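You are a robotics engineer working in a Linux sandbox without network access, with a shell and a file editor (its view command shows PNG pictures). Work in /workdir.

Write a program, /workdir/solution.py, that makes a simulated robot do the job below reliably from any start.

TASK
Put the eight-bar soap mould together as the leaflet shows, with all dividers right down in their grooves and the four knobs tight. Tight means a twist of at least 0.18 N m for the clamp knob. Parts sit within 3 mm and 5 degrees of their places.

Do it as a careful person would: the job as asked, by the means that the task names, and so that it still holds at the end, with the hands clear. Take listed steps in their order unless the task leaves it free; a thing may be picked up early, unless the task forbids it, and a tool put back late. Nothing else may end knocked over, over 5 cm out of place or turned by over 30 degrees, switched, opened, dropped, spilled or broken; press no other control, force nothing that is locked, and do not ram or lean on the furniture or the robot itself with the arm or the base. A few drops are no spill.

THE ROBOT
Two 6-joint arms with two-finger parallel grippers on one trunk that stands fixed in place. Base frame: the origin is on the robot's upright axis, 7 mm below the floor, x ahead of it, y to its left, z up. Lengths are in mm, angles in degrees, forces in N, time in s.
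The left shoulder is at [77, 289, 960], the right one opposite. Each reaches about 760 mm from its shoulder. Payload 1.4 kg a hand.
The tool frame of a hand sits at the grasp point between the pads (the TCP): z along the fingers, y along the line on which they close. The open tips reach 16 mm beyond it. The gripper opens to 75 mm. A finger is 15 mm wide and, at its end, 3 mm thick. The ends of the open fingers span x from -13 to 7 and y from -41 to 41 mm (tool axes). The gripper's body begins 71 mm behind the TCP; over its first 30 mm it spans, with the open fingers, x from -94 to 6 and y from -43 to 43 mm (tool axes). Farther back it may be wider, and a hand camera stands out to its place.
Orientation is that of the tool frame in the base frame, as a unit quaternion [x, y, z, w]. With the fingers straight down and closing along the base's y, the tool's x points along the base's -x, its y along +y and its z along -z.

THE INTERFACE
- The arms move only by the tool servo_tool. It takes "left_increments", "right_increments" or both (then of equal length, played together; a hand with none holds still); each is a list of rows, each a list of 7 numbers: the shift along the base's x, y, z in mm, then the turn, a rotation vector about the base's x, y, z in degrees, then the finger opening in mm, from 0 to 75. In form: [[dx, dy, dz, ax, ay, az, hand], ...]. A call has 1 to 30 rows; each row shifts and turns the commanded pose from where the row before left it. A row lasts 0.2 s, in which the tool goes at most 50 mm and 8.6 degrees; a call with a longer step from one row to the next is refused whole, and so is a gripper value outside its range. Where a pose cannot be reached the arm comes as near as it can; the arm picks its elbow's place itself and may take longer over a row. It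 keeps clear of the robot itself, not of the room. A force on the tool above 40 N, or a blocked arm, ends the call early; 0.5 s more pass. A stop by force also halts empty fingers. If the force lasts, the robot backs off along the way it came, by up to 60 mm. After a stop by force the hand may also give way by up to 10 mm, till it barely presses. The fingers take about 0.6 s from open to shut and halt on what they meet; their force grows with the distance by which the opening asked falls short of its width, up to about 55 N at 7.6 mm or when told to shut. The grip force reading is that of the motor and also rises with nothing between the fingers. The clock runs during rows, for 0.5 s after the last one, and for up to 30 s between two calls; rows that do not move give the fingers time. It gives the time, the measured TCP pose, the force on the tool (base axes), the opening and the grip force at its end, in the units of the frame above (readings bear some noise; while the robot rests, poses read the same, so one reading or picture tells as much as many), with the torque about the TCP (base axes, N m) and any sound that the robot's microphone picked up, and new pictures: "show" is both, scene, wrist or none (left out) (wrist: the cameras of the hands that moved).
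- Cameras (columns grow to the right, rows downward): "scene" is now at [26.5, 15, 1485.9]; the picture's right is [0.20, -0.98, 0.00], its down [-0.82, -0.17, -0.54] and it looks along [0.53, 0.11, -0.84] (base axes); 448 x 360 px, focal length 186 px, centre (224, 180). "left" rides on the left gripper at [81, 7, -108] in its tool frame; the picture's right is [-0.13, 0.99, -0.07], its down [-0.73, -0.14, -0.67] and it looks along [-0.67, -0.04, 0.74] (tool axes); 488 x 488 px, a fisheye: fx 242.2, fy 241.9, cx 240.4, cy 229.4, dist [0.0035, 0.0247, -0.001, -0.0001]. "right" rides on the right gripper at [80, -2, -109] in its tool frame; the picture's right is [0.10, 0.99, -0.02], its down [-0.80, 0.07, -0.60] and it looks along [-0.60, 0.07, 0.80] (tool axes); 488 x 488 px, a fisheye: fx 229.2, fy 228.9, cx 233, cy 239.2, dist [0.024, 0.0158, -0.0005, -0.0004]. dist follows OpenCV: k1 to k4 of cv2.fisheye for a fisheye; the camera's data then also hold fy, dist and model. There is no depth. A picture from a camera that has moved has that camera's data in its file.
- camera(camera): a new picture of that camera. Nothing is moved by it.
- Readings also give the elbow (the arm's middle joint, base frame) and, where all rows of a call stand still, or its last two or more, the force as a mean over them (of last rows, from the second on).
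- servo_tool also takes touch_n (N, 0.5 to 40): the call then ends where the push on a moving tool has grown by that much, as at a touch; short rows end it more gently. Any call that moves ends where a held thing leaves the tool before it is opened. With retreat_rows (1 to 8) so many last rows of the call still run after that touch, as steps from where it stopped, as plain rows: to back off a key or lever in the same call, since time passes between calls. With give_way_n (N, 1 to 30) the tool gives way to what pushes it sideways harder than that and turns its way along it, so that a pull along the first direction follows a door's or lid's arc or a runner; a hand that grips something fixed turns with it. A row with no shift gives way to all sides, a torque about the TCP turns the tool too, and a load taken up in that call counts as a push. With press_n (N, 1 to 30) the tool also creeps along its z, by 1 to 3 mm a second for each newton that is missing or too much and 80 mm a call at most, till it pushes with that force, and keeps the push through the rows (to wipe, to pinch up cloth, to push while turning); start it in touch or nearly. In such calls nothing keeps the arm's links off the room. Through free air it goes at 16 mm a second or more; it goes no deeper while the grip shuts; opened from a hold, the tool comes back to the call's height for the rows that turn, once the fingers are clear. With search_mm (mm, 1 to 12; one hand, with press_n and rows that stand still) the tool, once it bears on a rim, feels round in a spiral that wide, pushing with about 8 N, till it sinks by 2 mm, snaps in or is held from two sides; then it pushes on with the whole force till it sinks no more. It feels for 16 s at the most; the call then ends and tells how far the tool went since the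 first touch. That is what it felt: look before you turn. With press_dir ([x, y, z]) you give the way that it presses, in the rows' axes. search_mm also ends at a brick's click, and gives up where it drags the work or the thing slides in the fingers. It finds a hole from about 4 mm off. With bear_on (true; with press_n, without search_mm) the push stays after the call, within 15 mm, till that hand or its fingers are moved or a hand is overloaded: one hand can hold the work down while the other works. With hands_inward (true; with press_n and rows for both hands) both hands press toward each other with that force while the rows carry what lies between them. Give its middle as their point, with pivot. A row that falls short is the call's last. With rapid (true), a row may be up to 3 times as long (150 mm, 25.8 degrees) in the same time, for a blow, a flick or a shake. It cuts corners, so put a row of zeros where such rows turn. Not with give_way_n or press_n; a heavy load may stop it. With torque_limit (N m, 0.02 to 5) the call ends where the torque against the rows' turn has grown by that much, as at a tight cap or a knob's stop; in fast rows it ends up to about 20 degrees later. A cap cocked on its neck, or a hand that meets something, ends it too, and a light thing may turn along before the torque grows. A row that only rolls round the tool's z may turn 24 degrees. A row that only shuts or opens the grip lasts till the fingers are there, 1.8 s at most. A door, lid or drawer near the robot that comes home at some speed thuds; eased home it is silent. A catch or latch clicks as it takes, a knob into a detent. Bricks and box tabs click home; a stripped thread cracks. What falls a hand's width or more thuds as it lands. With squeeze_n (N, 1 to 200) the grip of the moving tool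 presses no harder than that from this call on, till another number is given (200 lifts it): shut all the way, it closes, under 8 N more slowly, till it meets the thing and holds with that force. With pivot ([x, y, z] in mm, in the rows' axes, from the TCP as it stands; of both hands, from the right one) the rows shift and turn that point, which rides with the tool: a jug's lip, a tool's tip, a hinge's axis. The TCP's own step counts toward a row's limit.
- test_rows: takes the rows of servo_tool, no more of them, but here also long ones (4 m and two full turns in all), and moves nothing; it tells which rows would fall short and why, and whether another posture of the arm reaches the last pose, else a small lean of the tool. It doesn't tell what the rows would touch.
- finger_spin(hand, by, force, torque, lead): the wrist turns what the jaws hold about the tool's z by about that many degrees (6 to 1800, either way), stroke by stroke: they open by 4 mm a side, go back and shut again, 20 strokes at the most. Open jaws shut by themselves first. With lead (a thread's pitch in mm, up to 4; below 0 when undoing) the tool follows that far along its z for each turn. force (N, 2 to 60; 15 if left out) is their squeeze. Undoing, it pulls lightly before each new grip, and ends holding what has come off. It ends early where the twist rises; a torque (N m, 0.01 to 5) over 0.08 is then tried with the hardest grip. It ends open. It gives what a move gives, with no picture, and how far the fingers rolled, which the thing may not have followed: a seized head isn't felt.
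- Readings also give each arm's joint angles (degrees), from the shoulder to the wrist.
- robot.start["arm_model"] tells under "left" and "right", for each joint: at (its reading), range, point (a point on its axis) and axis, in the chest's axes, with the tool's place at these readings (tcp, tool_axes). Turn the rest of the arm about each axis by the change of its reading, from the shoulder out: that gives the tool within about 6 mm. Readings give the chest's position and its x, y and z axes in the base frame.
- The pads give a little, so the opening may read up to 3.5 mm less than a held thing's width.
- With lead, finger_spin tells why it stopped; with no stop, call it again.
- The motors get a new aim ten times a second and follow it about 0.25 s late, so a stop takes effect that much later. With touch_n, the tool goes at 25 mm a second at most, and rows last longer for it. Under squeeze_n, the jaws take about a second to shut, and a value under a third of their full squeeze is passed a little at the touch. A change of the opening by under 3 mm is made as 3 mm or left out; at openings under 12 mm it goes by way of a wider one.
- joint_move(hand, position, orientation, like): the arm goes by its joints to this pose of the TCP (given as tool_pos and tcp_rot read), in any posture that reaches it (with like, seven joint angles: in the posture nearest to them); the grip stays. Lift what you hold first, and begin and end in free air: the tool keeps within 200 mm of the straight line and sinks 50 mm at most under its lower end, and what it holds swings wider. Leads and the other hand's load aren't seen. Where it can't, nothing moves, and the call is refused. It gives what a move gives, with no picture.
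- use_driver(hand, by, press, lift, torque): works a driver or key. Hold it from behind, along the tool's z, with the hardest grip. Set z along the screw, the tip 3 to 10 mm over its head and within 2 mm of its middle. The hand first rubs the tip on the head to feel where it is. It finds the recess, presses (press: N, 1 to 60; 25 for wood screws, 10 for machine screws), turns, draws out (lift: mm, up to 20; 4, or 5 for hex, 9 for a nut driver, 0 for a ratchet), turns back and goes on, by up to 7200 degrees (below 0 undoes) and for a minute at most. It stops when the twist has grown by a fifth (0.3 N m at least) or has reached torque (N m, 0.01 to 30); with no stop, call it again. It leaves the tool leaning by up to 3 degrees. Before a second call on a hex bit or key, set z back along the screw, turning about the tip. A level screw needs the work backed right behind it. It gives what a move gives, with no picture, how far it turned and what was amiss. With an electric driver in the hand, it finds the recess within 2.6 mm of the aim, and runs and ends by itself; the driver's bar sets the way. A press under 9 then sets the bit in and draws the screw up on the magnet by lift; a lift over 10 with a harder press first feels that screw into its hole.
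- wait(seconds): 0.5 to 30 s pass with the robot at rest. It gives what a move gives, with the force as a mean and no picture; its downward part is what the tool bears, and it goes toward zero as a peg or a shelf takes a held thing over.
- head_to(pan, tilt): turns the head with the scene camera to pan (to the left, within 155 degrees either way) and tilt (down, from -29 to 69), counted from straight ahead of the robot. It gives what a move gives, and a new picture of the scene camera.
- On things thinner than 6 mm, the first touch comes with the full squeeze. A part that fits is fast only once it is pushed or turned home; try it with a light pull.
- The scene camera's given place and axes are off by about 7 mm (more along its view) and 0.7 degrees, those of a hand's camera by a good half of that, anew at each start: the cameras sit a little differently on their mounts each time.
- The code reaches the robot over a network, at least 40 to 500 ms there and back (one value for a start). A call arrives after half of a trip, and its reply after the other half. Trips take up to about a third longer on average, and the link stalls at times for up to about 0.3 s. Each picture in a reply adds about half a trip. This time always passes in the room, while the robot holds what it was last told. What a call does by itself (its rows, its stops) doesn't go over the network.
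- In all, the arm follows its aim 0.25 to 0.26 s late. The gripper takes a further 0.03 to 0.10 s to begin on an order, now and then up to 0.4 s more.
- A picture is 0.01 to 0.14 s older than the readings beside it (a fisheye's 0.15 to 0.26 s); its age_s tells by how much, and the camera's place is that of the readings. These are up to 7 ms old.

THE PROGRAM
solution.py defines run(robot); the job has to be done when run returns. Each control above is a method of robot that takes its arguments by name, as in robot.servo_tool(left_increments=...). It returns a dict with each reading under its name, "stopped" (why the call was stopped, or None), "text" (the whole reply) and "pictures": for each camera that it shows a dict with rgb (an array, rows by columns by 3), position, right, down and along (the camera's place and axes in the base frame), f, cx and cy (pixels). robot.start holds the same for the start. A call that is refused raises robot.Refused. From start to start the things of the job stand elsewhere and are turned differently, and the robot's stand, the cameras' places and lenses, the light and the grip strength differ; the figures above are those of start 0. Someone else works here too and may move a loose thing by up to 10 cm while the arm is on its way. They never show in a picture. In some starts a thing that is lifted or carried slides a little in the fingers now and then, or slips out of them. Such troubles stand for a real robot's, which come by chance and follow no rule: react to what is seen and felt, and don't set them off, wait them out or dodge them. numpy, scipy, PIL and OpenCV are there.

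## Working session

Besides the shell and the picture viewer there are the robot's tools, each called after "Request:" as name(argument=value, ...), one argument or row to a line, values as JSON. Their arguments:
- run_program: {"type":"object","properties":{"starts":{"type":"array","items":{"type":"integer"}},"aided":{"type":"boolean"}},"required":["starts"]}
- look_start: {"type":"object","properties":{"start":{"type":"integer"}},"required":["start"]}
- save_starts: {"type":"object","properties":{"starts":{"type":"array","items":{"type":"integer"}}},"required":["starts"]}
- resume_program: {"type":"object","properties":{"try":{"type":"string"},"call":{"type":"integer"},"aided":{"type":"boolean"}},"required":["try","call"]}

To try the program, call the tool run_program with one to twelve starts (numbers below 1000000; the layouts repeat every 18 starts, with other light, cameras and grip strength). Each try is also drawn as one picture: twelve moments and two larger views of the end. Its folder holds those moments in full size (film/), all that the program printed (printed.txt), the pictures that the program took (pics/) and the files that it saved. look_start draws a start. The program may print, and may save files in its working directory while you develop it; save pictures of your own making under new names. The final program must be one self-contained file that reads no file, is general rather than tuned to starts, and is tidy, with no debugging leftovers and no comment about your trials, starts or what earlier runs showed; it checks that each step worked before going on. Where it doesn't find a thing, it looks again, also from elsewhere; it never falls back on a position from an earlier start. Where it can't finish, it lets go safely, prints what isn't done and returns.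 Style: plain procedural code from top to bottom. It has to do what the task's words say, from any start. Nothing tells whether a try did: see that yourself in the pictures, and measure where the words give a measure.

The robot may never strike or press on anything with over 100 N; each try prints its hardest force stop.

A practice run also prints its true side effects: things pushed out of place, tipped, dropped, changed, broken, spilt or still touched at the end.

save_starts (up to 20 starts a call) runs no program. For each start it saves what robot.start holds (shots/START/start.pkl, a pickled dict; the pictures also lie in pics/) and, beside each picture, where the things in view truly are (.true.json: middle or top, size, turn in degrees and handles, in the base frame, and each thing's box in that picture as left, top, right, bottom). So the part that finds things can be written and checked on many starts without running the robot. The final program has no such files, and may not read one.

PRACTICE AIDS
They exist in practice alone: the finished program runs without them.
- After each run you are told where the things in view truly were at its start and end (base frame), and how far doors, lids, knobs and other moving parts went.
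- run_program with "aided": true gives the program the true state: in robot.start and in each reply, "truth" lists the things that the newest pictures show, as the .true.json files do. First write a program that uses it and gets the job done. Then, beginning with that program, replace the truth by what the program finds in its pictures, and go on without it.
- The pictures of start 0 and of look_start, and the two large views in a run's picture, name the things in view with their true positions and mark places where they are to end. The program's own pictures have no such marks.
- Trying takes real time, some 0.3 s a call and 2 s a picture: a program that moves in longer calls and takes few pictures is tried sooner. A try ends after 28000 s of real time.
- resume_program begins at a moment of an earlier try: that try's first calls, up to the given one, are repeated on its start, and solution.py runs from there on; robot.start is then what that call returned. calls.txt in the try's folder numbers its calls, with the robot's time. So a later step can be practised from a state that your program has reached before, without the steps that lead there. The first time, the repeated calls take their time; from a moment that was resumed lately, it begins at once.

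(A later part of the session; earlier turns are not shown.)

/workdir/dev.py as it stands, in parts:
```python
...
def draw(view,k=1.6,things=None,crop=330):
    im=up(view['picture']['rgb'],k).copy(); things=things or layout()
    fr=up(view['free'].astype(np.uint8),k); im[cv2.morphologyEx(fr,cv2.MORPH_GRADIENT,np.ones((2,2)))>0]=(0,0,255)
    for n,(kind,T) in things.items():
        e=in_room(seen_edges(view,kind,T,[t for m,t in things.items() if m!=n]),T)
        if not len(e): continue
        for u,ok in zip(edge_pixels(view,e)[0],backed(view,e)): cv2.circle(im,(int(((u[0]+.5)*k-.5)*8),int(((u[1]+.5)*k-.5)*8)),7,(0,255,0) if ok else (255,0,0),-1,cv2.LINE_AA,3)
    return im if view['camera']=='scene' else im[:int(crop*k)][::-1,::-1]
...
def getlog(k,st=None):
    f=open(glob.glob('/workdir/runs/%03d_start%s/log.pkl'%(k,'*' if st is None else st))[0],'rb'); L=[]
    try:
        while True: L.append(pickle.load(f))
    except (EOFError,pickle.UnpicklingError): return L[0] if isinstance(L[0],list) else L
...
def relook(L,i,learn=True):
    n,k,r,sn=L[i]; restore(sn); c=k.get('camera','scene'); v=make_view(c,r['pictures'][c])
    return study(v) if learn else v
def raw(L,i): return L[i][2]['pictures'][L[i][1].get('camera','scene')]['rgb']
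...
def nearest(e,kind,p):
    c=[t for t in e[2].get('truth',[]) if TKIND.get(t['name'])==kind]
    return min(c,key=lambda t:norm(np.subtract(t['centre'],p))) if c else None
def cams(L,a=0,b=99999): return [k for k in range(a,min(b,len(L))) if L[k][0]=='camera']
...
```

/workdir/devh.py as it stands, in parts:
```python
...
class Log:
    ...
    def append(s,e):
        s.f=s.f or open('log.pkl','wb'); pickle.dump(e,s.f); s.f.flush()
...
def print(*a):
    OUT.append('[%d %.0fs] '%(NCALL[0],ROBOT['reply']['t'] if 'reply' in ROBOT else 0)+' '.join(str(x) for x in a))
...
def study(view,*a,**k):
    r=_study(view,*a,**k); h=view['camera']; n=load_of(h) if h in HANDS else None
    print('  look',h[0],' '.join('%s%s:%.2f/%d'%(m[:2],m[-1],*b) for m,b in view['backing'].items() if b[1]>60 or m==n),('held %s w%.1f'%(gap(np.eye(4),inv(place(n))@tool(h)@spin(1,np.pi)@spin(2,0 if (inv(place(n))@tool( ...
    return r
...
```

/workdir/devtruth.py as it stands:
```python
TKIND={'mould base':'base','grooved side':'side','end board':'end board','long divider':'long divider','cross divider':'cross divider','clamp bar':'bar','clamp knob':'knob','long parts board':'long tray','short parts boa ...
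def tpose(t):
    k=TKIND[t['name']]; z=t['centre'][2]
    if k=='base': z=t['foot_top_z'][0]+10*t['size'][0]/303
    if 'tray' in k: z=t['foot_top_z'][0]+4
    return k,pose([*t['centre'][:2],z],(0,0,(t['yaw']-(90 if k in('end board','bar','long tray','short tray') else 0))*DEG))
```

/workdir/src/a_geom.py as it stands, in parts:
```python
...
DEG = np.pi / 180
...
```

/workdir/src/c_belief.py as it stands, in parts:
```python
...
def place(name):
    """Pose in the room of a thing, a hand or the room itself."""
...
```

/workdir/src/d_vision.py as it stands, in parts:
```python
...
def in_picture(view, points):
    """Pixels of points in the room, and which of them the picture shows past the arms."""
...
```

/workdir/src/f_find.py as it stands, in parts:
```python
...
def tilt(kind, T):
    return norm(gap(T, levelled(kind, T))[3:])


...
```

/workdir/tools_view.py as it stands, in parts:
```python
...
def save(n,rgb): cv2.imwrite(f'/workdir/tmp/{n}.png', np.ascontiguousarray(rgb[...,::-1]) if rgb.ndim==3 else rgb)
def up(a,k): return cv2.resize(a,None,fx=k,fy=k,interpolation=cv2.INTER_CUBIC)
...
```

```bash
cd /workdir && cat src/f_find.py
```

```text
# ---------------------------------------------------------------- finding things

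def look_from(hand, target, offset, twist=0.0):
    """Look at target from about that offset, with the hand twisted by about that much against its arm."""
    spread = np.linspace(0, 1.5, 1500)
    eyes = target + offset + RNG.normal(size=(len(spread), 3)) * 120 * spread[:, None]
    out = eyes - ARM[hand]["root"]
    slips = RNG.normal(size=len(spread)) * spread
    yaws = np.arctan2(out[:, 1], out[:, 0]) + twist + slips
    z = unit(target - eyes)
    y = unit(np.cross(np.c_[np.cos(yaws), np.sin(yaws), 0 * yaws], z))
    poses = np.tile(np.eye(4), (len(spread), 1, 1))
    poses[:, :3] = np.stack([np.cross(y, z), y, z, eyes], -1)
    poses = poses @ spin(1, (16 + RNG.normal(size=len(spread)) * 3 * spread) * DEG) @ pose(-ARM[hand]["mount"][:3, 3])
    q, room = reach(hand, poses)
    able = (room > 6 * DEG) & (z[:, 2] < -0.45) & (norm(eyes - target) > 0.7 * norm(offset))
    q = q[able][np.argsort((norm(eyes - target - offset) + 60 * np.abs(slips))[able])]
    for first in range(0, len(q), 30):
        clear = first + np.flatnonzero(path_clearance(hand, q[first:first + 30]) > 22)
        if len(clear):
            if not load_of(hand):
                ARM[hand]["opening"] = 75.0
            travel(hand, q[clear[0]])
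            return look(hand)
    raise Trouble("the arm finds no place to look from")


def lattice(xs, ys, zs):
    return np.array(list(itertools.product(xs, ys, zs)), float)


def frame_points(x, y, z=0.0):
    """Points along the four sides of a level rectangle with that corner."""
    steps = np.linspace(-0.85, 0.85, 6)
    return np.vstack([lattice(steps * x, (-y, y), [z]), lattice((-x, x), steps * y, [z])])


def best_stance(view, shade, inner, outer, low, high):
    """The level pose between low and high (x, y, z, heading) at which inner points outshine outer ones most often."""
    draws = RNG.uniform(low, high, (12000, 4))
    for age in range(6):
        poses = spin(2, draws[:, 3])
        poses[:, :3, 3] = draws[:, :3]
        pixels, shown = in_picture(view, apply(poses, np.vstack([inner, outer])))
        inside, outside = np.split(cv2.remap(shade, np.float32(pixels), None, cv2.INTER_LINEAR), 2, 1)
        merit = np.mean((inside - outside) / (np.abs(inside - outside) + 0.15) * shown[:, :len(inner)], 1)
        best = np.argsort(-merit)[:60]
        draws = np.repeat(draws[best], 30, 0)
        draws = np.clip(draws + RNG.normal(size=draws.shape) * [12, 12, 0, 0.1] * 0.55 ** age, low, high)
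    return poses[best[0]], merit[best[0]]


def shades(view):
    """How white and how dark each pixel is."""
    red, _, blue = cv2.split(np.log(view["smooth"] + 20))
    return 2 * blue - red, -red - blue


def find_base(view):
    """Find the base by its white liner in the scene picture."""
    T, merit = best_stance(view, shades(view)[0], np.vstack([frame_points(92, 67, 10), frame_points(50, 35, 10)]),
                           np.vstack([frame_points(123, 94, 10), frame_points(133, 96, 10)]),
                           (200, -350, 750, 0), (700, 450, 750, np.pi))
    if merit > 0.6:
        add_thing("base", "base", T, [14, 14, 15, 0.05, 0.05, 3])
    return merit > 0.6


def find_furnishings(view):
    """Find the dark trays beside the base and the white leaflet behind it in the scene picture."""
    white, dark = shades(view)
    x, y, z = *place("base")[:2, 3], bench()
    for name, side in (("long tray", 1), ("short tray", -1)):
        half, (near, far) = SHAPE[name]["half"] * scale(), sorted((y + side * 200, y + side * 500))
        T, _ = best_stance(view, dark, frame_points(*half[:2] - 9, 2 * half[2]), frame_points(*half[:2] + 10),
                           (x - 220, near, z, -0.7), (x + 220, far, z, 0.7))
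        add_thing(name, name, shift(z=half[2]) @ T, [7, 7, 0.3, 0.03, 0.03, 2.5], "base")
    wide, _, high = SHAPE["leaflet"]["half"]
    sheet = shift(z=high * np.cos(LEAFLET_LEAN)) @ spin(0, -LEAFLET_LEAN)
    inner, outer = (apply(sheet @ spin(0, np.pi / 2), frame_points(wide + d, high + d)) for d in (-12, 12))
    T, _ = best_stance(view, white, inner, outer, (x + 120, y - 300, z, -2.3), (x + 450, y + 300, z, -0.8))
    add_thing("leaflet", "leaflet", T @ sheet, [0] * 6)


def straight_edges(view, around):
    """Straight edges near a point on the bench, as the rays to their two ends."""
    spots = level_grid(around, 1.0, bench() + 30)
    flat, shown = colours(view, spots)
    found = [cv2.createLineSegmentDetector().detect(channel)[0] for channel in cv2.split(np.uint8(flat - 6))[::2]]
    ends = np.vstack([np.zeros((0, 2, 2))] + [lines.reshape(-1, 2, 2) for lines in found if lines is not None])
    columns, rows = ends.mean(1).astype(int).clip(0, len(spots) - 1).T
    ends = ends[(norm(ends[:, 0] - ends[:, 1]) > 30) & shown[rows, columns]]
    return unit(np.pad(ends, ((0, 0), (0, 0), (0, 1))) + spots[0, 0] - view["pose"][:3, 3])


def levels():
    """Heights at which a thing may rest: on the bench, a tray, the base or the mould's rim."""
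    return bench() + np.array([0, 8, 20, 65]) * scale()


def poses_along(view, rays, kind, count, wild):
    """Poses that lay a long edge of a board on one of the straight edges; the share wild of them lie askew."""
    half, eye = SHAPE[kind]["half"] * scale(), view["pose"][:3, 3]
    weights = norm(rays[:, 0] - rays[:, 1])
    rays = RNG.choice(rays, count, p=weights / weights.sum())
    askew = RNG.random(count) < wild
    rolls = RNG.choice([0, np.pi / 2], count, p=[0.7, 0.3]) + askew * RNG.normal(size=count) * RNG.random(count) * 0.8
    corners = np.c_[np.zeros(count), RNG.choice([-1, 1], (count, 2))] * half
    rise = np.sin(rolls) * corners[:, 1] + np.cos(rolls) * corners[:, 2]
    rise += np.abs(np.sin(rolls)) * half[1] + np.abs(np.cos(rolls)) * half[2]
    feet = np.repeat(RNG.choice(levels(), (count, 1), p=[0.25, 0.55, 0.1, 0.1]), 2, 1)
    feet[askew] = bench() + 70 * RNG.random((askew.sum(), 2)) ** 2
    a, b = (eye + rays[:, i] * ((feet[:, i] + rise - eye[2]) / rays[:, i, 2])[:, None] for i in (0, 1))
    x, spare = unit(b - a), half[0] - norm(b - a) / 2
    y = unit(np.cross(UP, x))
    poses = np.tile(np.eye(4), (count, 1, 1))
    poses[:, :3, :3] = np.stack([x, y, np.cross(x, y)], -1) @ spin(0, rolls)[:, :3, :3]
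    poses[:, :3, 3] = ((a + b) / 2 + x * (spare * RNG.uniform(-3, 3, count).clip(-1, 1))[:, None]
                       - np.einsum("nij,nj->ni", poses[:, :3, :3], corners))
    return np.unique(poses[spare > -3], axis=0)


def colour_fit(view, kind, poses):
    """For each pose, the share of a board that shows in its own colour: teal, white or that of wood."""
    inside = lattice(np.linspace(-0.92, 0.92, 10), [0], [0]) + np.outer([1, -1] * 5, (0, 0.4, 0.4))
    points = apply(poses, inside * SHAPE[kind]["half"] * scale())
    points[..., 2] += 0.5 * (np.abs(poses[..., 2, 1:3]) @ SHAPE[kind]["half"][1:])[..., None]
    found, shown = colours(view, points)
    red, green, blue = np.moveaxis(found, -1, 0)
    if kind == "cross divider":
        right = green > 1.08 * red
    elif kind == "long divider":
        right = (red < 1.2 * blue) & (green < 1.15 * red)
    else:
        right = red > 1.12 * blue
    return np.where(shown, right, 0.55).mean(-1)


def unhidden(view, points, things):
    return ~np.any([hidden(view["pose"][:3, 3], points, *thing) for thing in things], 0)


def marks_fit(view, kind, T, others):
    """Above 0 if the view shows a part's grooves and slots, or a knob's brass hub, where that pose has them."""
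    if kind == "knob":
        points = apply(T, ring(0, 0, -9, 5)[:, :3] * scale())
        (found,), (shown,) = colours(view, points[None])
        brass = (found[:, 0] > 1.3 * found[:, 2]) & (found[:, 0] > 45)
        return np.sum((brass - 0.6) * (shown & unhidden(view, points, [(kind, T), *others])))
    marks = SHAPE[kind]["marks"] * scale()
    if not len(marks):
        return 0.0
    points = apply(T, [marks[:, :3] + np.outer(marks[:, 3] / 2 + 4, (side, 0, 0)) for side in (-1, 0, 1)])
    (before, cut, after), shown = colours(view, points)
    things = [(kind, T), *others]
    seen = shown.all(0) & unhidden(view, points[0], things) & unhidden(view, points[2], things)
    contrast = np.minimum(norm(cut - before), norm(cut - after)) - norm(before - after)
    return np.sum((np.tanh(contrast.clip(0) / (0.12 * norm(before) + 8)) - 0.1) * seen)


def right_way_round(views, kind, T, others):
    """Of the poses that fill the same room as T, the one whose marks show best, and by how much."""
    flips = [np.eye(4), shift(z=7 * scale()) @ spin(0, np.pi)] if kind == "knob" else [np.eye(4), spin(0, np.pi)]
    merits = [sum(marks_fit(view, kind, T @ flip, others) for view in views) for flip in flips]
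    return T @ flips[np.argmax(merits)], np.ptp(merits)


def prominence(points):
    """Weights for points on a board: neighbours often hide all but its top."""
    return np.where(points[..., 2] > points[..., 2].max(-1, keepdims=True) - 8, 1.0, 0.25)


def outline_fit(view, kind, poses):
    """For each pose, how well the outline of a board's box lies on edges in the picture."""
    half, signs = SHAPE[kind]["half"] * scale(), (-1, 1)
    spots = np.vstack([lattice(np.linspace(-0.95, 0.95, 12), signs, signs),
                       lattice(signs, (-0.5, 0, 0.5), signs), lattice(signs, signs, (-0.5, 0, 0.5))])
    eyes = np.einsum("nji,nj->ni", poses[:, :3, :3], view["pose"][:3, 3] - poses[:, :3, 3]) / half
    facing = (np.trunc(spots) * eyes[:, None] > 1).any(-1)
    pixels, shown = in_picture(view, apply(poses, spots * half))
    along = in_picture(view, apply(poses, spots * half + (np.abs(spots) < 1)))[0] - pixels
    layer = np.round(np.arctan2(along[..., 0], -along[..., 1]) * 12 / np.pi).astype(int) % 12
    total = 0
    for level, chart in enumerate(edge_maps(view)[:2]):
        columns, rows = np.moveaxis((pixels / 2 ** level + 0.5).astype(int), -1, 0)
        total = total + chart[rows.clip(0, len(chart) - 1), columns.clip(0, chart.shape[1] - 1), layer].astype(float)
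    weights = (facing & shown) * prominence(apply(poses, spots * half))
    return np.sum(total * weights, 1) / (weights.sum(1) + 10)


def board_guesses(views, rays, kind, wild, most):
    """The best distinct poses for a board along the first view's straight edges."""
    poses = poses_along(views[0], rays, kind, 30000, wild) if len(rays) else np.zeros((0, 4, 4))
    for view in views:
        poses = poses[colour_fit(view, kind, poses) > 0.5] if len(poses) else poses
    poses = poses[room_for(kind, poses)]
    merit = np.zeros(len(poses))
    for view in views:
        merit += outline_fit(view, kind, poses)
        better = np.argsort(-merit)[:100 + len(poses) // 3]
        poses, merit = poses[better], merit[better]
    guesses = []
    while len(poses) and len(guesses) < most:
        T = poses[0]
        poses = poses[norm(apply(inv(T), poses[:, :3, 3]) / (25, 6, 14)) + norm(poses[:, 2, 1:3] - T[2, 1:3]) > 1]
        for flip in spin(0, [0] if kind == "bar" else [0, np.pi]):
            guesses.append(polish(views, kind, levelled(kind, T) @ flip, [8, 1, 2, 0.7, 0.4, 0.4]))
            if tilt(kind, T) > 2 * DEG:
                guesses.append(polish(views, kind, T @ flip, [8, 1.5, 2, 5, 1.2, 0.5]))
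    return guesses


def knob_guesses(views, around, height, most):
    """Poses for knobs at the round spots, about that high over the bench, that have no colour of their own."""
    spots, total, count = level_grid(around, 2.0, bench() + height), 0, 0.3
    for view in views:
        found, shown = colours(view, spots)
        red, green, blue = np.moveaxis(found, -1, 0)
        plain = shown & (red < 1.1 * blue + 4) & (green < 1.15 * red)
        total, count = total + plain * np.clip((260 - blue) / 180, 0, 1), count + shown
    roundness = cv2.GaussianBlur(total / count, (0, 0), 3.5) - 1.5 * cv2.GaussianBlur(total / count, (0, 0), 11)
    peaks = (roundness == ndimage.maximum_filter(roundness, 15)) & (roundness > 0.1) & (count > 2)
    poses = np.array([pose(spot) for spot in spots[peaks][np.argsort(-roundness[peaks])]]).reshape(-1, 4, 4)
    tilts = [spin(2, k * np.pi / 3) @ spin(0, 42 * DEG) for k in range(6)]
    tilts += [spin(2, k * np.pi / 3) @ spin(0, np.pi / 2) for k in range(3)]
    others, guesses = list(layout(FURNISHINGS).values()), []
    clear = room_for("knob", shift(z=12) @ poses) & (apply(inv(place("leaflet")), poses[:, :3, 3])[:, 1] < -5)
    for T in poses[clear][:most]:
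        T = polish(views, "knob", T, [4, 4, 7, 1.5, 1.5, 20])
        guesses.append(T)
        if evidence(views, "knob", T, others) < 0.65:
            guesses += [polish(views, "knob", T @ shift(z=3.5) @ tilt @ shift(z=-3.5), [3, 3, 3, 12, 14, 15])
                        for tilt in tilts]
    return guesses


def room_for(kind, poses):
    """Which poses of a part keep its core out of the things that are known."""
    core = lattice(np.linspace(-0.9, 0.9, 9), [0], [0]) * SHAPE[kind]["half"] * scale()
    return clearance(apply(poses, core), SHAPE[kind]["half"].min() * scale(), solids(FURNISHINGS), 5.0) > -2.5


def polish(views, kind, T, doubt):
    """The pose, within doubt of T, at which a thing best fits some views."""
    others = list(layout(FURNISHINGS).values())
    sightings = [(view, in_room(seen_edges(view, kind, T, others), T)) for view in views]
    sightings = [sighting for sighting in sightings if len(sighting[1]) > 8]
    spread = np.kron(np.diag([1, DEG]), T[:3, :3]) * doubt
    return nudge(T, best_step(sightings, T[:3, 3], spread, 900)) if sightings else T


def evidence(views, kind, T, others):
    """How well the views back a thing's edges: those along it, the few across it and those in its worst fifth."""
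    edges = [seen_edges(view, kind, T, others) for view in views]
    hits = np.concatenate([backed(view, in_room(local, T)) for view, local in zip(views, edges)])
    edges = np.vstack(edges)
    if kind == "knob" or not len(edges):
        return hits.sum() / (len(hits) + 5)
    across, weights = np.abs(edges[:, 3]) < 0.7, prominence(edges[:, 1:3] @ T[:3, 1:3].T)
    fifths = np.round(edges[:, 0] / SHAPE[kind]["half"][0] * 2.49)
    shares = [(hits[part] @ weights[part] + 1) / (weights[part].sum() + 3)
              for part in (across, ~across, *(fifths == k for k in range(-2, 3)))]
    return (shares[0] + shares[1] + min(shares[2:])) / 3


def missing(kind):
    return [name for name in NAMES[kind] if name not in BODY]


def find_parts(views, around, kinds, wild):
    """Take note of the missing parts of these kinds that the kept views show, the surest ones first."""
    at_mould = norm(around[:2] - place("base")[:2, 3]) < 190
    guesses = [(kind, polish(views, kind, shift(z=share * ENTRY[kind]) @ seat_pose(seat),
                             [1, 1, ENTRY[kind] / 5, 1, 2, 20 if kind == "knob" else 0.4]))
               for kind in kinds if at_mould for seat in free_seats(kind) for share in (0.1, 0.6)]
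    for first, least in enumerate(np.linspace(0.66, 0.52, len(views))):
        turned = views[first:] + views[:first]
        for view in views:
            aim(view)
        rays = straight_edges(turned[0], around)
        for kind in filter(missing, kinds):
            if kind != "knob":
                guesses += [(kind, T) for T in board_guesses(turned, rays, kind, wild, len(missing(kind)) + 2)]
        guesses = accept(views, guesses, least)
        for height in (20, 78)[:1 + at_mould]:
            if "knob" in kinds and missing("knob") and first % 2:
                found = knob_guesses(views, around, height, len(missing("knob")) + 1)
                accept(views, [("knob", T) for T in found], least - 0.1)


def accept(views, guesses, least):
    """Take note of the guesses that the views back at least so well; gives those that are still open."""
    tried = []
    while True:
        others = list(layout(FURNISHINGS).values())
        guesses = [(kind, T) for kind, T in guesses if missing(kind) and room_for(kind, T)]
        merits = [evidence(views, kind, T, others) - min(tilt(kind, T), 0.08) for kind, T in guesses]
        if max(merits, default=0) < least - 0.15:
            return tried + [guess for guess, merit in zip(guesses, merits) if merit > 0.35]
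        kind, T = guesses.pop(int(np.argmax(merits)))
        name, mean, cov = missing(kind)[0], MEAN.copy(), COV.copy()
        if enrol(views, name, kind, right_way_round(views, kind, T, others)[0]) < least + min(tilt(kind, T), 0.06):
            tried.append((kind, T))
            forget(name)
            MEAN[:], COV[:] = mean, cov
            for view in views:
                aim(view)


def enrol(views, name, kind, T):
    """Take note of a part at T, fit it to the kept views and tell how well they back it."""
    add_thing(name, kind, T, [1.5, 1, 1.5, 2, 0.7, 0.4] if kind != "knob" else [1, 1, 1.5, 1.5, 1.5, 6], "base")
    for view in views:
        match(view, [name], name, 0.35)
    for view in views:
        aim(view)
    return evidence(views, kind, place(name), list(layout([name, *FURNISHINGS]).values()))


def colours(view, points):
    """The colours at points (n, m, 3) in the room, and which of the points are in the picture."""
    pixels, shown = in_picture(view, points)
    found = cv2.remap(view["smooth"], np.float32(pixels), None, cv2.INTER_LINEAR)
    return found / WHITE.get(view["camera"], 1) + 6, shown


def learn_white(views):
    """Take a camera's colour cast from the bare liner, in the view that shows it least bright."""
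    samples = [colours(view, apply(place("base"), frame_points(70, 50, LINER[2]))[None]) for view in views]
    white = min((np.median(found[shown], 0) for found, shown in samples if shown.any()), key=np.sum)
    WHITE[views[0]["camera"]] = white / white.min()


def level_grid(around, step, height):
    steps = np.arange(-270, 270, step)
    xs, ys = np.meshgrid(around[0] + steps, around[1] + steps)
    return np.stack([xs, ys, np.full_like(xs, height)], -1)


def levelled(kind, T):
    """The nearest pose in which a part lies square on one of its faces, with its top where it was."""
    axis = 2 if kind == "knob" else 1 + np.argmax(np.abs(T[2, 1:3]))
    upward = T[:3, axis] * np.sign(T[2, axis])
    top = T[:3, 3] + upward * SHAPE[kind]["half"][axis] * scale()
    return pose(top, unit(np.cross(upward, UP)) * np.arccos(min(upward[2], 1))) @ pose(-top) @ T


def tilt(kind, T):
    return norm(gap(T, levelled(kind, T))[3:])


def views_of(hand, target, stances):
    """Kept views of target from each offset and twist (degrees), which are mirrored for the right hand."""
    views = []
    for x, y, z, twist in stances:
        try:
            view = look_from(hand, target, np.array([x, y * SIGN[hand], z]), twist * DEG * SIGN[hand])
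        except Trouble:
            continue
        views.append(keep(view, len(views)))
    return views


def seat_on_level(name):
    """A knob that stands upright stands on one of the known levels."""
    T, height = place(name), half_size(name)[2]
    foot = levels()[np.argmin(np.abs(levels() + height - T[2, 3]))]
    if tilt("knob", T) < 6 * DEG and abs(foot + height - T[2, 3]) < 3:
        standing = shift(z=foot + height - T[2, 3]) @ levelled("knob", T)
        assume(name, standing, "base", [np.inf, np.inf, 0.4, 1, 1, np.inf])


def search_at(around, kinds, wild):
    """Look closely at a part of the bench, drop what is no longer there and note the missing parts of these kinds."""
    hand = nearer_hand(around)
    park(OTHER[hand])
    target = np.r_[around[:2], bench() + 30]
    views = views_of(hand, target, [(-60, 0, 250, -70), (-70, -70, 290, 0), (-70, 70, 290, 0), (20, 50, 260, -15)])
    if len(views) < 3:
        return
    for view in views:
        aim(view)
    for name in [name for kind in SEATS for name in loose(kind)]:
        shown = sum(view["backing"].get(name, (0, 0))[1] > 25 for view in views)
        if shown > 2 and norm(place(name)[:3, 3] - target) < 180 and not any(shows(view, name) for view in views):
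            kinds = [*kinds, BODY[name]["kind"]]
            lose(name)
    before = set(BODY)
    find_parts(views, target, sorted(set(kinds)), wild)
    for name in set(NAMES["knob"]) & set(BODY) - before:
        seat_on_level(name)
    for name in FURNISHINGS[:2]:
        if norm(place(name)[:3, 3] - target) < 120:
            others = list(layout(FURNISHINGS).values())
            fits = [place(name)] + [polish(views, name, place(name), [12, 12, 0, 0, 0, 3]) for _ in range(2)]
            set_place(name, max(fits, key=lambda T: evidence(views, name, T, others)), None)


def loose(kind):
    return [name for name in NAMES[kind] if name in BODY and BODY[name]["parent"] is None]


def lose(name):
    """Note that a part is not where it was thought to be."""
    LAST_SEEN[BODY[name]["kind"]] = place(name)[:2, 3]
    forget(name)


def search_for(kind):
    """Look for a part of a kind, first where one was last seen and then all over the bench."""
    count, first = len(missing(kind)), LAST_SEEN[kind]
    spots = lattice((280, 430, 570), place("base")[1, 3] + np.arange(-510, 511, 170), [0])[:, :2]
    for spot in [first, first + RNG.normal(size=2) * 30, *spots[np.argsort(norm(spots - first))]]:
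        search_at(spot, [kind], 0.5)
        if len(missing(kind)) < count:
            return
    raise Trouble(f"no {kind} is to be seen")


def find_base_again():
    """Find the base, with all that is on it, after it has been moved."""
    hand = nearer_hand(place("base")[:3, 3])
    park(OTHER[hand])
    for doubt in (12, 40, 50, 60):
        loosen("base", [doubt, doubt, 0.3, 0.03, 0.03, doubt / 4])
        if all(shows(look_from(hand, place("base")[:3, 3], RNG.normal(size=3) * 25 + (-70, y, 310)), "base")
               for y in (-50, 50)):
            return
    raise Trouble("the base is not to be seen")


def nearer_hand(point):
    return "left" if point[1] > 0 else "right"


def learn_arm(hand):
    """Learn an arm's errors from three views of the base; they count only if all three fit."""
    stances = np.array([(-80, 60, 300, 0), (-30, 0, 270, -50), (-130, 130, 240, 50)], float)
    mean, cov = MEAN.copy(), COV.copy()
    park(OTHER[hand])
    for least in (0.7, 0.67, 0.64, 0.6, 0.56):
        views = views_of(hand, place("base")[:3, 3], stances)
        if sum(view["backing"].get("base", [0])[0] > least for view in views) == len(stances):
            return learn_white(views)
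        MEAN[:], COV[:] = mean, cov
        stances = np.roll(stances, 1, 0) + RNG.normal(size=stances.shape) * 12
    raise Trouble("the base is not to be seen")


def survey():
    """Find everything on the bench, and learn each arm's errors from views of the base."""
    for hand in HANDS:
        park(hand, 35 * DEG)
    for pan, dip in ((8, 56), (25, 50), (-12, 50)):
        order("head_to", pan=pan, tilt=dip)
        scene = snapshot_of("scene")
        if find_base(scene):
            break
    else:
        raise Trouble("the base is not to be seen")
    find_furnishings(scene)
    for hand in HANDS[::-1]:
        learn_arm(hand)
    match(scene, ["base"], "base", 0.4)
    find_furnishings(scene)
    ROBOT["bench edge"] = find_bench_edge(scene)
    for tray, kinds in (("long tray", ["side", "long divider", "bar"]),
                        ("short tray", ["end board", "cross divider", "knob"])):
        spot = place(tray)[:2, 3] - (15, 0)
        LAST_SEEN.update({kind: spot - (130 * (kind == "knob"), 0) for kind in kinds})
        search_at(spot, kinds, 0.15)


def find_bench_edge(view):
    """Find the bench's near edge in the scene picture: the longest and strongest straight edge before the base."""
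    base, lengths = place("base"), lattice([0], np.arange(-400, 401, 16), [0])
    turns, distances, _ = lattice(np.arange(-30, 30.1, 0.5) * DEG, np.arange(100, 400, 2), [0]).T
    lines = shift(*base[:2, 3], bench()) @ spin(2, turns)
    lines[:, :3, 3] -= lines[:, :3, 0] * distances[:, None]
    corners = np.vstack([apply(place(name), lattice((-1, 1), (-1, 1), [0]) * half_size(name))
                         for name in ("base", *FURNISHINGS[:2])])
    lines = lines[apply(inv(lines), corners)[..., 0].min(1) > 0]
    (outer, _), (inner, shown) = (in_picture(view, apply(lines, lengths + (x, 0, 0))) for x in (-5, 10))
    outside, inside = (np.log(cv2.remap(view["smooth"], np.float32(p), None, cv2.INTER_LINEAR) + 20)
                       for p in (outer, inner))
    step = (inside - outside).clip(-0.5, 0.5) * shown[..., None]
    return lines[norm(step.mean(1)).argmax()]
```

```bash
cd /workdir && sed -n 1,56p dev.py; sed -n '/^def state_at/,/^def events/p' dev.py
```

```text
# loads the source modules into one namespace for offline work
import os
os.environ.setdefault('OPENBLAS_NUM_THREADS','1')
import glob,pickle,time,sys
for _f in sorted(glob.glob('/workdir/src/*.py')): exec(compile(open(_f).read(),_f,'exec'))
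from tools_view import load,truth,save,up,grid,plot
np.set_printoptions(precision=2,suppress=True,linewidth=200)
exec(open('/workdir/devtruth.py').read())
def draw(view,k=1.6,things=None,crop=330):
    im=up(view['picture']['rgb'],k).copy(); things=things or layout()
    fr=up(view['free'].astype(np.uint8),k); im[cv2.morphologyEx(fr,cv2.MORPH_GRADIENT,np.ones((2,2)))>0]=(0,0,255)
    for n,(kind,T) in things.items():
        e=in_room(seen_edges(view,kind,T,[t for m,t in things.items() if m!=n]),T)
        if not len(e): continue
        for u,ok in zip(edge_pixels(view,e)[0],backed(view,e)): cv2.circle(im,(int(((u[0]+.5)*k-.5)*8),int(((u[1]+.5)*k-.5)*8)),7,(0,255,0) if ok else (255,0,0),-1,cv2.LINE_AA,3)
    return im if view['camera']=='scene' else im[:int(crop*k)][::-1,::-1]
COV0=COV.copy()
def reset():
    COV[:]=COV0; MEAN[:]=0; BODY.clear(); WHITE.clear()
import zlib
def getlog(k,st=None):
    f=open(glob.glob('/workdir/runs/%03d_start%s/log.pkl'%(k,'*' if st is None else st))[0],'rb'); L=[]
    try:
        while True: L.append(pickle.load(f))
    except (EOFError,pickle.UnpicklingError): return L[0] if isinstance(L[0],list) else L
def restore(b):
    s=pickle.loads(zlib.decompress(b)); n=len(s['MEAN']); MEAN[:]=0; COV[:]=0; MEAN[:n]=s['MEAN']; COV[:n,:n]=s['COV']; BODY.clear(); BODY.update(s['BODY']); ROBOT.update(s['ROBOT']); WHITE.update(s.get('WHITE',{})); LAST_SEEN.update(s.get('LAST_SEEN',{}))
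    for h in HANDS: ARM[h].clear(); ARM[h].update(s['ARM'][h])
def moves(L):
    class R: start=L[0][2]
    wake(R); C={h:forward(h,ARM[h]['read']) for h in HANDS}; Q={h:ARM[h]['read'] for h in HANDS}; out=[]
    for i,e in enumerate(L):
        n,k,r=e[:3]
        if n!='servo_tool': continue
        for h in HANDS:
            if h+'_increments' in k:
                c=[C[h]]
                for row in k[h+'_increments']: c.append(nudge(c[-1],np.array(row[:6])*[1,1,1,DEG,DEG,DEG]))
                C[h]=c[-1]; q=read_joints(h,r); p,a=joint_lines(h,arm_frames(h,q)); tcp=forward(h,q)[:3,3]
                tau=np.cross(a,tcp-p)@r[h+'_force']/1000+a@r[h+'_wrist_torque']
                out.append(dict(i=i,h=h,c=inverse(h,np.array(c))[0]/DEG,q0=Q[h]/DEG,q1=q/DEG,tau=tau,r=r))
            Q[h]=read_joints(h,r)
    return out
def scat(sets,lim,w=330,title='',ylim=None):
    im=np.full((w,w,3),255,np.uint8); ylim=ylim or lim; f=lambda x,y:(int(w/2+x/lim*w/2),int(w/2-y/ylim*w/2))
    for g in np.arange(-10,10.1,.5): cv2.line(im,f(g,-ylim),f(g,ylim),(225,)*3 if g else (0,0,0)); cv2.line(im,f(-lim,g),f(lim,g),(225,)*3 if g else (0,0,0))
    for (X,Y),c in zip(sets,[(255,0,0),(0,150,0),(0,0,255),(200,0,200)]):
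        for x,y in zip(X,Y): cv2.circle(im,f(np.clip(x,-lim*.98,lim*.98),y),2,c,-1)
    cv2.putText(im,title,(5,14),0,.5,(0,0,0)); cv2.rectangle(im,(0,0),(w-1,w-1),(0,0,0)); return im
def relook(L,i,learn=True):
    n,k,r,sn=L[i]; restore(sn); c=k.get('camera','scene'); v=make_view(c,r['pictures'][c])
    return study(v) if learn else v
def raw(L,i): return L[i][2]['pictures'][L[i][1].get('camera','scene')]['rgb']
def sub(f,a,b,n=1):
    f=glob.glob('/workdir/src/%s*'%f)[0] if len(f)==1 else f
    s=open(f).read(); assert s.count(a)>=1,(f,a); open(f,'w').write(s.replace(a,b,n))
def state_at(L,i):
    """belief just after call i, from the last picture before it"""
    j=max(k for k in range(i+1) if L[k][0]=='camera'); v=relook(L,j)
    for e in L[j+1:i+1]:
        ROBOT['reply']=e[2]
        for h in HANDS: note_joints(h,read_joints(h,e[2])); ARM[h]['width']=e[2][h+'_grip_width']
    return v
def events(k,st,word):
```

```bash
cd /workdir && cat src/d_vision.py
```

```text
# ---------------------------------------------------------------- matching shapes to pictures

def picture_pose(picture):
    axes = np.c_[picture["right"], picture["down"], picture["along"]]
    return pose(picture["position"], Rotation.from_matrix(axes).as_rotvec())


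def make_view(camera, picture):
    """A picture, its colour slopes and where the arms were as it was taken."""
    smooth = cv2.GaussianBlur(np.asarray(picture["rgb"], np.float32), (0, 0), 0.6)
    view = dict(camera=camera, picture=picture, smooth=smooth, slot=SLOT[camera, "mount"], backing={},
                slopes=[cv2.Scharr(smooth, cv2.CV_32F, *order) / 32 for order in ((1, 0), (0, 1))])
    if camera not in HANDS:
        view["given"] = picture_pose(picture)
    aim(view)
    free = np.zeros(smooth.shape[:2], np.uint8)
    free[3:-3, 3:-3] = 1
    for hand in HANDS:
        middles, radii = arm_balls(hand)
        local = apply(inv(view["pose"]), middles)
        ahead = (local[:, 2] > 0.1 * norm(local)) & (norm(local) > radii + 25)
        local, radii = local[ahead], radii[ahead] * 1.25 + (1.5 if hand == camera else 8)
        sizes = picture["f"] * radii / np.sqrt(local[:, 2] * norm(local))
        for pixel, size in zip(project(view, local), sizes):
            cv2.circle(free, tuple(int(u) for u in pixel), int(size + 2), 0, -1)
    view["free"] = free > 0
    view["glare"] = cv2.dilate(np.float32(smooth[..., 1] > 251), np.ones((7, 7)))
    return view


def aim(view):
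    """Bring the camera of a fresh or kept view up to date with the filter."""
    camera = view["camera"]
    given = view["given"] if "given" in view else tool(camera) @ ARM[camera]["mount"]
    error = MEAN[view["slot"]]
    view["pose"] = given @ pose(error[:3], error[3:])
    picture, lens = view["picture"], MEAN[SLOT[camera, "lens"]]
    view["centre"] = np.float32(lens[:2] + (picture["cx"], picture["cy"]))
    view["focal"] = np.float32((1 + lens[2]) * np.array([picture["f"], picture.get("fy", picture["f"])]))


def view_slope(view):
    slope = place_slope(None if "given" in view else view["camera"])
    slope[:, view["slot"]] = adjoint(view["pose"])
    return slope


def keep(view, number):
    """Give a fresh view a slot in the filter, so that it stays of use when the arm has moved on."""
    redefine(("kept view", number), adjoint(inv(view["pose"])) @ view_slope(view))
    view.update(given=view["pose"], slot=SLOT["kept view", number])
    return view


def project(view, local):
    """Pixels of points that are given in the camera's axes."""
    x, y, z = local[..., 0], local[..., 1], local[..., 2]
    if view["picture"].get("model") == "fisheye":
        k1, k2, k3, k4 = map(float, view["picture"]["dist"])
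        radius = np.sqrt(x * x + y * y) + 1e-6
        angle = np.arctan2(radius, z)
        square = angle * angle
        factor = angle * (1 + square * (k1 + square * (k2 + square * (k3 + square * k4)))) / radius
    else:
        factor = 1 / np.maximum(z, 1)
    return np.stack([x * factor, y * factor], -1) * view["focal"] + view["centre"]


def in_picture(view, points):
    """Pixels of points in the room, and which of them the picture shows past the arms."""
    local = apply(inv(view["pose"]), points)
    pixels = project(view, local)
    rows, columns = view["free"].shape
    free = view["free"][pixels[..., 1].clip(0, rows - 1).astype(int), pixels[..., 0].clip(0, columns - 1).astype(int)]
    return pixels, free & (local[..., 2] > 0.5 * norm(local))


def hidden(eye, points, kind, T):
    """Which points a thing hides from eye."""
    back = inv(T)
    start = apply(back, [eye])[0] / scale()
    ray = apply(back, points) / scale() - start + 1e-9
    boxes = SHAPE[kind]["boxes"] + np.array([[0.15], [-0.15]])
    if kind == "base" or "tray" in kind:
        boxes[:, 1, 2] -= 3
    low, high = ((boxes[:, i, None] - start) / ray for i in (0, 1))
    enter, leave = np.minimum(low, high).max(-1), np.maximum(low, high).min(-1)
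    return ((enter < leave) & (enter < 1) & (leave > 0)).any(0)


def layout(without=()):
    return {name: (body["kind"], place(name)) for name, body in BODY.items() if name not in without}


def seen_edges(view, kind, T, others):
    """The edge samples that a view should show of a thing at T: points and directions in its own axes."""
    edges, eye = SHAPE[kind]["edges"], view["pose"][:3, 3]
    sight = edges[:, :3] * scale() - apply(inv(T), [eye])
    across = np.cross(edges[:, 3:6], unit(sight))
    edges = np.c_[edges[:, :3] + unit(across) * edges[:, 6:], edges[:, 3:6]]
    length = 4 * norm(across) * view["focal"][0] / norm(sight)
    sparse = (np.arange(len(edges)) * 0.618) % 1 < length / 3
    edges = edges[sparse & in_picture(view, apply(T, edges[:, :3] * scale()))[1]]
    for other in [(kind, T), *others]:
        if len(edges):
            edges = edges[~hidden(eye, apply(T, edges[:, :3] * scale()), *other)]
    return edges


def in_room(edges, T):
    return np.c_[apply(T, edges[:, :3] * scale()), edges[:, 3:] @ T[:3, :3].T]


def edge_pixels(view, edges):
    """For edge samples in the room: pixels, normals in the picture, and pixels along them per mm."""
    local = apply(inv(view["pose"]), edges[:, :3])
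    pixels = project(view, local)
    slope = np.stack([(project(view, local + 0.05 * axis) - pixels) / 0.05 for axis in view["pose"][:3, :3]], -1)
    along = unit(np.einsum("nij,nj->ni", slope, edges[:, 3:]))
    normals = np.c_[-along[:, 1], along[:, 0]]
    return pixels, normals, np.einsum("ni,nij->nj", normals, slope)


def nearest_edges(view, pixels, normals, radius=3.5):
    """Distance along each normal to the nearest edge in the picture, and how clear that edge is."""
    steps = np.arange(-radius, radius + 0.01, 0.5)
    spots = np.float32(pixels[:, None] + steps[:, None] * normals[:, None])
    gx, gy = (cv2.remap(slope, spots, None, cv2.INTER_CUBIC) for slope in view["slopes"])
    nx, ny = normals.T[:, :, None, None]
    across, along = norm(gx * nx + gy * ny), norm(gx * ny - gy * nx)
    peaks = ((across >= ndimage.maximum_filter1d(across, 3)) & (across > 0.4 * ndimage.maximum_filter1d(across, 9))
             & (across > 2.2 * along) & (across > 3.5))
    peaks[:, [0, -1]] = False
    k = np.argmin(np.where(peaks, np.abs(steps), 99), 1).clip(1, len(steps) - 2)
    i = np.arange(len(k))
    before, top, after = across[i, k - 1], across[i, k], across[i, k + 1]
    fine = np.clip(0.5 * (before - after) / (before - 2 * top + after - 1e-9), -0.5, 0.5)
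    return steps[k] + 0.5 * fine, peaks[i, k] * top / (top + 10)


def backed(view, edges):
    """Which edge samples in the room lie on an edge in the picture."""
    if not len(edges):
        return np.zeros(0, bool)
    pixels, normals, slope = edge_pixels(view, edges)
    miss, clear = nearest_edges(view, pixels, normals)
    return (clear > 0) & (np.abs(miss) < 0.6 + 0.25 * norm(slope) + 0.8 * glare(view, pixels))


def edge_maps(view):
    """The picture's edges sorted into twelve directions, at full, half and quarter size."""
    if "maps" not in view:
        gx, gy = view["slopes"]
        xx, yy, xy = (np.einsum("ijk,ijk->ij", a, b) for a, b in ((gx, gx), (gy, gy), (gx, gy)))
        angle, strength = np.arctan2(2 * xy, xx - yy) / 2, np.sqrt(np.hypot(xx - yy, 2 * xy))
        rows, columns = np.indices(angle.shape, np.float32)
        ridge = view["free"] & (strength > 3.5)
        for side in (-1, 1):
            ridge &= strength >= cv2.remap(strength, columns + side * np.cos(angle), rows + side * np.sin(angle),
                                           cv2.INTER_LINEAR)
        apart = np.abs((angle[ridge, None] * 12 / np.pi - np.arange(12) + 6) % 12 - 6)
        layers = np.zeros(angle.shape + (12,), np.float32)
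        layers[ridge] = np.clip(1.7 - apart, 0, 1) * (strength / (strength + 12))[ridge, None]
        view["maps"] = []
        for _ in range(3):
            near = cv2.GaussianBlur(layers, (0, 0), 0.9)
            view["maps"].append(np.float16(3 * (near - cv2.blur(near, (11, 11)))))
            layers = 2 * cv2.pyrDown(layers)
    return view["maps"]


def best_step(sightings, middle, spread, tries):
    """The step about middle, drawn from spread (6 by n), that best lays edge samples on their views' edges."""
    prepared, widest = [], 0
    for view, edges in sightings:
        edges = edges[RNG.permutation(len(edges))[:max(150, 450 // len(sightings))]]
        _, normals, slope = edge_pixels(view, edges)
        arms = edges[:, :3] - middle
        widest = max(widest, np.percentile(norm(np.c_[slope, np.cross(arms, slope)] @ spread), 80))
        layer = np.round(np.arctan2(normals[:, 1], normals[:, 0]) * 12 / np.pi).astype(int) % 12
        prepared.append((view, np.float32(arms), layer))

    def merit(draws, level):
        steps = draws @ spread.T
        turns = Rotation.from_rotvec(steps[:, 3:]).as_matrix()
        total = 0
        for view, arms, layer in prepared:
            back, chart = inv(view["pose"]), edge_maps(view)[level]
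            local = (np.float32(back[:3, :3] @ turns).reshape(-1, 3) @ arms.T).reshape(len(steps), 3, -1)
            local += np.float32(apply(back, middle + steps[:, :3]))[..., None]
            pixels = (project(view, local.transpose(0, 2, 1)) / 2 ** level + 0.5).astype(np.int32)
            index = pixels[..., 1].clip(0, len(chart) - 1) * chart.shape[1] + pixels[..., 0].clip(0, chart.shape[1] - 1)
            total = total + chart.ravel()[index * 12 + layer].sum(1, dtype=np.float32)
        return total / sum(len(arms) for _, arms, _ in prepared) - 0.002 * np.sum(draws ** 2, 1)

    levels = [2, 2, 1, 1, 1, 0, 0, 0, 0] if widest > 8 else [1, 1, 0, 0, 0, 0] if widest > 2.5 else [0, 0, 0, 0]
    size = spread.shape[1]
    draws = RNG.normal(size=(tries, size)) * np.linspace(0, 2, tries)[:, None] ** 0.5
    for age, level in enumerate(levels):
        best = draws[np.argsort(-merit(draws, level))[:20]]
        a, b, c = best[RNG.integers(0, 20, (3, tries // 3))]
        draws = a + (b - c) * RNG.uniform(0, 0.7, (len(a), 1)) + RNG.normal(size=a.shape) * 0.12 * 0.7 ** age
        draws += RNG.normal(size=a.shape) * (RNG.random(a.shape) < 0.06)
        draws = np.vstack([best, draws])
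    return spread @ draws[0]


def relative_slope(view, name, middle):
    """How a thing moves against the camera, as a step about middle, with each number in the filter."""
    return adjoint(pose(-middle)) @ (place_slope(name) - view_slope(view))


def blur_of(view, slope, edges):
    """By how many pixels edge samples in the room may be off, given their slope."""
    pull = edge_pixels(view, edges)[2]
    rows = np.c_[pull, np.cross(edges[:, :3], pull)]
    return np.sqrt(np.percentile(np.sum(rows @ (slope @ COV @ slope.T) * rows, 1), 95))


def snap(view, name, edges, tries):
    """Search widely for the edge samples that move with a thing, and shift the belief to the best place."""
    middle = edges[:, :3].mean(0)
    slope = relative_slope(view, name, middle)
    units = np.array([1, 1, 1, 100, 100, 100])
    doubt = slope @ COV @ slope.T + np.diag(1e-4 / units ** 2)
    sizes, ways = np.linalg.eigh(doubt * np.outer(units, units))
    step = best_step([(view, edges)], middle, ways * np.sqrt(sizes.clip(0)) / units[:, None], tries)
    wanted = inv(view["pose"]) @ nudge(pose(middle), step) @ pose(-middle) @ place(name)
    for _ in range(3):
        rest = pose(-middle) @ view["pose"] @ wanted @ inv(place(name)) @ pose(middle)
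        MEAN[:] += COV @ slope.T @ np.linalg.solve(doubt, gap(np.eye(4), rest))
        aim(view)


def visible_things(view, names):
    """The edge samples in view of each of those things that shows at all."""
    things, found = layout(), {}
    for name in names:
        others = [thing for other, thing in things.items() if other != name]
        edges = seen_edges(view, *things[name], others)
        if len(edges) >= 12:
            found[name] = edges
    return found


def settle(view, things, prior):
    """Shift the belief till the things' edge samples lie on the nearest edges; gives the new covariance."""
    rough = True
    for turn in range(7):
        terms, camera = [], view_slope(view)
        for name, local in things.items():
            T = place(name)
            edges = in_room(local, T)
            pixels, normals, pull = edge_pixels(view, edges)
            miss, clear = nearest_edges(view, pixels, normals)
            rows = np.c_[pull, np.cross(edges[:, :3], pull), np.sum(pull * (local[:, :3] @ T[:3, :3].T), 1),
                         normals, np.sum(normals * (pixels - view["centre"]), 1)]
            slope = np.vstack([place_slope(name) - camera, np.zeros((4, len(MEAN)))])
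            slope[6, SLOT["scale"]] = 1
            slope[7:, SLOT[view["camera"], "lens"]] = np.eye(3)
            noise = np.hypot(0.8 + 1.6 * glare(view, pixels), 0.5 * norm(pull))
            terms.append((rows / noise[:, None], slope, miss / noise, clear))
        start = MEAN.copy()
        for width in (2.5, 1.5, 0.9) if rough else (0.6, 0.4):
            firmness, force = np.zeros_like(COV), np.zeros_like(MEAN)
            for rows, slope, miss, clear in terms:
                weight = clear / (1 + ((miss - rows @ (slope @ (MEAN - start))) / width) ** 2) ** 1.5
                firmness += slope.T @ (rows.T * weight @ rows) @ slope
                force += slope.T @ (rows.T @ (weight * (miss + rows @ (slope @ (start - prior)))))
            after = np.linalg.solve(np.eye(len(MEAN)) + COV @ firmness, COV)
            MEAN[:] = prior + after @ force
        aim(view)
        if not rough:
            return (after + after.T) / 2
        rough = turn < 5 and max(np.abs(rows @ (slope @ (MEAN - start))).max() for rows, slope, _, _ in terms) > 0.7


def match(view, names, leader, least):
    """Fit things that move with leader to a view; the fit is kept if that share of their edges is backed."""
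    prior, fits = MEAN.copy(), []
    for attempt in range(3):
        MEAN[:] = prior
        aim(view)
        things, blur = visible_things(view, names), 0.0
        if things:
            edges = np.vstack([in_room(local, place(name)) for name, local in things.items()])
            blur = blur_of(view, place_slope(leader) - view_slope(view), edges)
        if blur > 0.8:
            snap(view, leader, edges, 1200 if blur < 25 else 3600)
            things = visible_things(view, names)
        if things:
            after = settle(view, things, prior)
            hits = {name: backed(view, in_room(local, place(name))) for name, local in things.items()}
            share = sum(hit.sum() for hit in hits.values()) / (sum(map(len, hits.values())) + 8)
            fits.append((share, MEAN.copy(), after, hits))
        if blur < 3 or (fits and fits[-1][0] > 0.75):
            break
    share, mean, after, hits = max(fits, key=lambda fit: fit[0], default=(0, prior, COV, {}))
    view["backing"].update({name: (hit.mean(), len(hit)) for name, hit in hits.items()})
    MEAN[:], COV[:] = (mean, after) if share >= least else (prior, COV)
    aim(view)
    return share >= least


def study(view):
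    """Learn from a fresh view: first from the things whose places are well known, then from each of the others."""
    things = visible_things(view, [name for name in BODY if name not in FURNISHINGS])
    leaders = [name for name in BODY if BODY[name]["parent"] != "base" and set(family(name)) & set(things)]
    leaders.sort(key=lambda name: -sum(len(things.get(member, ())) for member in family(name)))
    standing = [name for name in leaders if BODY[name]["parent"] is None]
    edges = {name: np.vstack([in_room(things[member], place(member)) for member in family(name) if member in things])
             for name in standing}
    slopes = {name: place_slope(name) for name in standing}
    groups = [[anchor] + [name for name in standing if name != anchor
                          and blur_of(view, slopes[name] - slopes[anchor], edges[name]) < 1.2]
              for anchor in standing[:3]]
    steady = max(groups, key=lambda group: sum(len(edges[name]) for name in group), default=[])
    if steady and not match(view, [member for name in steady for member in family(name)], steady[0], 0.48):
        steady = []
    for name in leaders:
        if name not in steady and sum(len(things.get(member, ())) for member in family(name)) >= 20:
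            match(view, family(name), name, enough(name))
    return view


def glare(view, pixels):
    """Near 1 where overexposure spreads across edges."""
    return cv2.remap(view["glare"], np.float32(pixels)[None], None, cv2.INTER_LINEAR)[0]


def shows(view, name):
    """Whether a studied view bears out where a thing is, with all that rides on it."""
    backing = np.reshape([view["backing"][member] for member in family(name) if member in view["backing"]], (-1, 2))
    return backing[:, 0] @ backing[:, 1] >= enough(name) * (backing[:, 1].sum() + 8)


def enough(name):
    """The share of a thing's edges that must show; those of the black knobs are often faint."""
    return 0.4 if "knob" in name else 0.48
```

```bash
cd /workdir && cat > t_k48.py <<'E'
from dev import *
L=getlog(20,48); ims=[]
for a,b in ((596,603),(616,621),(739,747),(1075,1078),(1099,1103)):
    for i in cams(L,a,b):
        v=relook(L,i,False); T=place('knob 1'); p0=T[:3,3].copy(); t0=tilt('knob',T)/DEG
        study(v); T=place('knob 1'); k=nearest(L[i],'knob',T[:3,3])
        print(i,p0,'tilt %.0f'%t0,'->',T[:3,3],'%.0f'%(tilt('knob',T)/DEG),T[2,2].round(1),v['backing'].get('knob 1'),k and k['centre'],place('base')[:3,3])
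        if len(ims)<6:
            u=in_picture(v,T[None,:3,3])[0][0]; im=up(raw(L,i),3).copy(); d=draw(v,3,crop=488)[::-1,::-1]
            x,y=(u*3).astype(int); s=np.s_[max(y-100,0):max(y-100,0)+200,max(x-100,0):max(x-100,0)+200]
            ims.append(np.vstack([im[s],d[s]]))
save('a',np.hstack(ims))
E
python t_k48.py
```

```text
596 [281.84  20.2  750.37] tilt 0 -> [281.85  20.15 750.41] 0 1.0 (np.float64(0.7777777777777778), 54) [281.0, 30.0, 758.0] [421.37 160.18 750.82]
600 [281.85  20.15 750.41] tilt 0 -> [281.69  20.11 750.33] 0 1.0 (np.float64(0.5806451612903226), 62) [281.0, 30.0, 758.0] [421.33 160.59 750.79]
602 [281.69  20.12 750.33] tilt 0 -> [281.66  20.19 750.38] 0 1.0 None [281.0, 30.0, 758.0] [421.25 160.67 750.82]Traceback (most recent call last):
  File "/workdir/t_k48.py", line 5, in <module>
    v=relook(L,i,False); T=place('knob 1'); p0=T[:3,3].copy(); t0=tilt('knob',T)/DEG
                           ~~~~~^^^^^^^^^^
  File "/workdir/src/c_belief.py", line 88, in place
    return place(BODY[name]["parent"]) @ BODY[name]["pose"] @ pose(step[:3], step[3:])
                 ~~~~^^^^^^
KeyError: 'knob 1'
```

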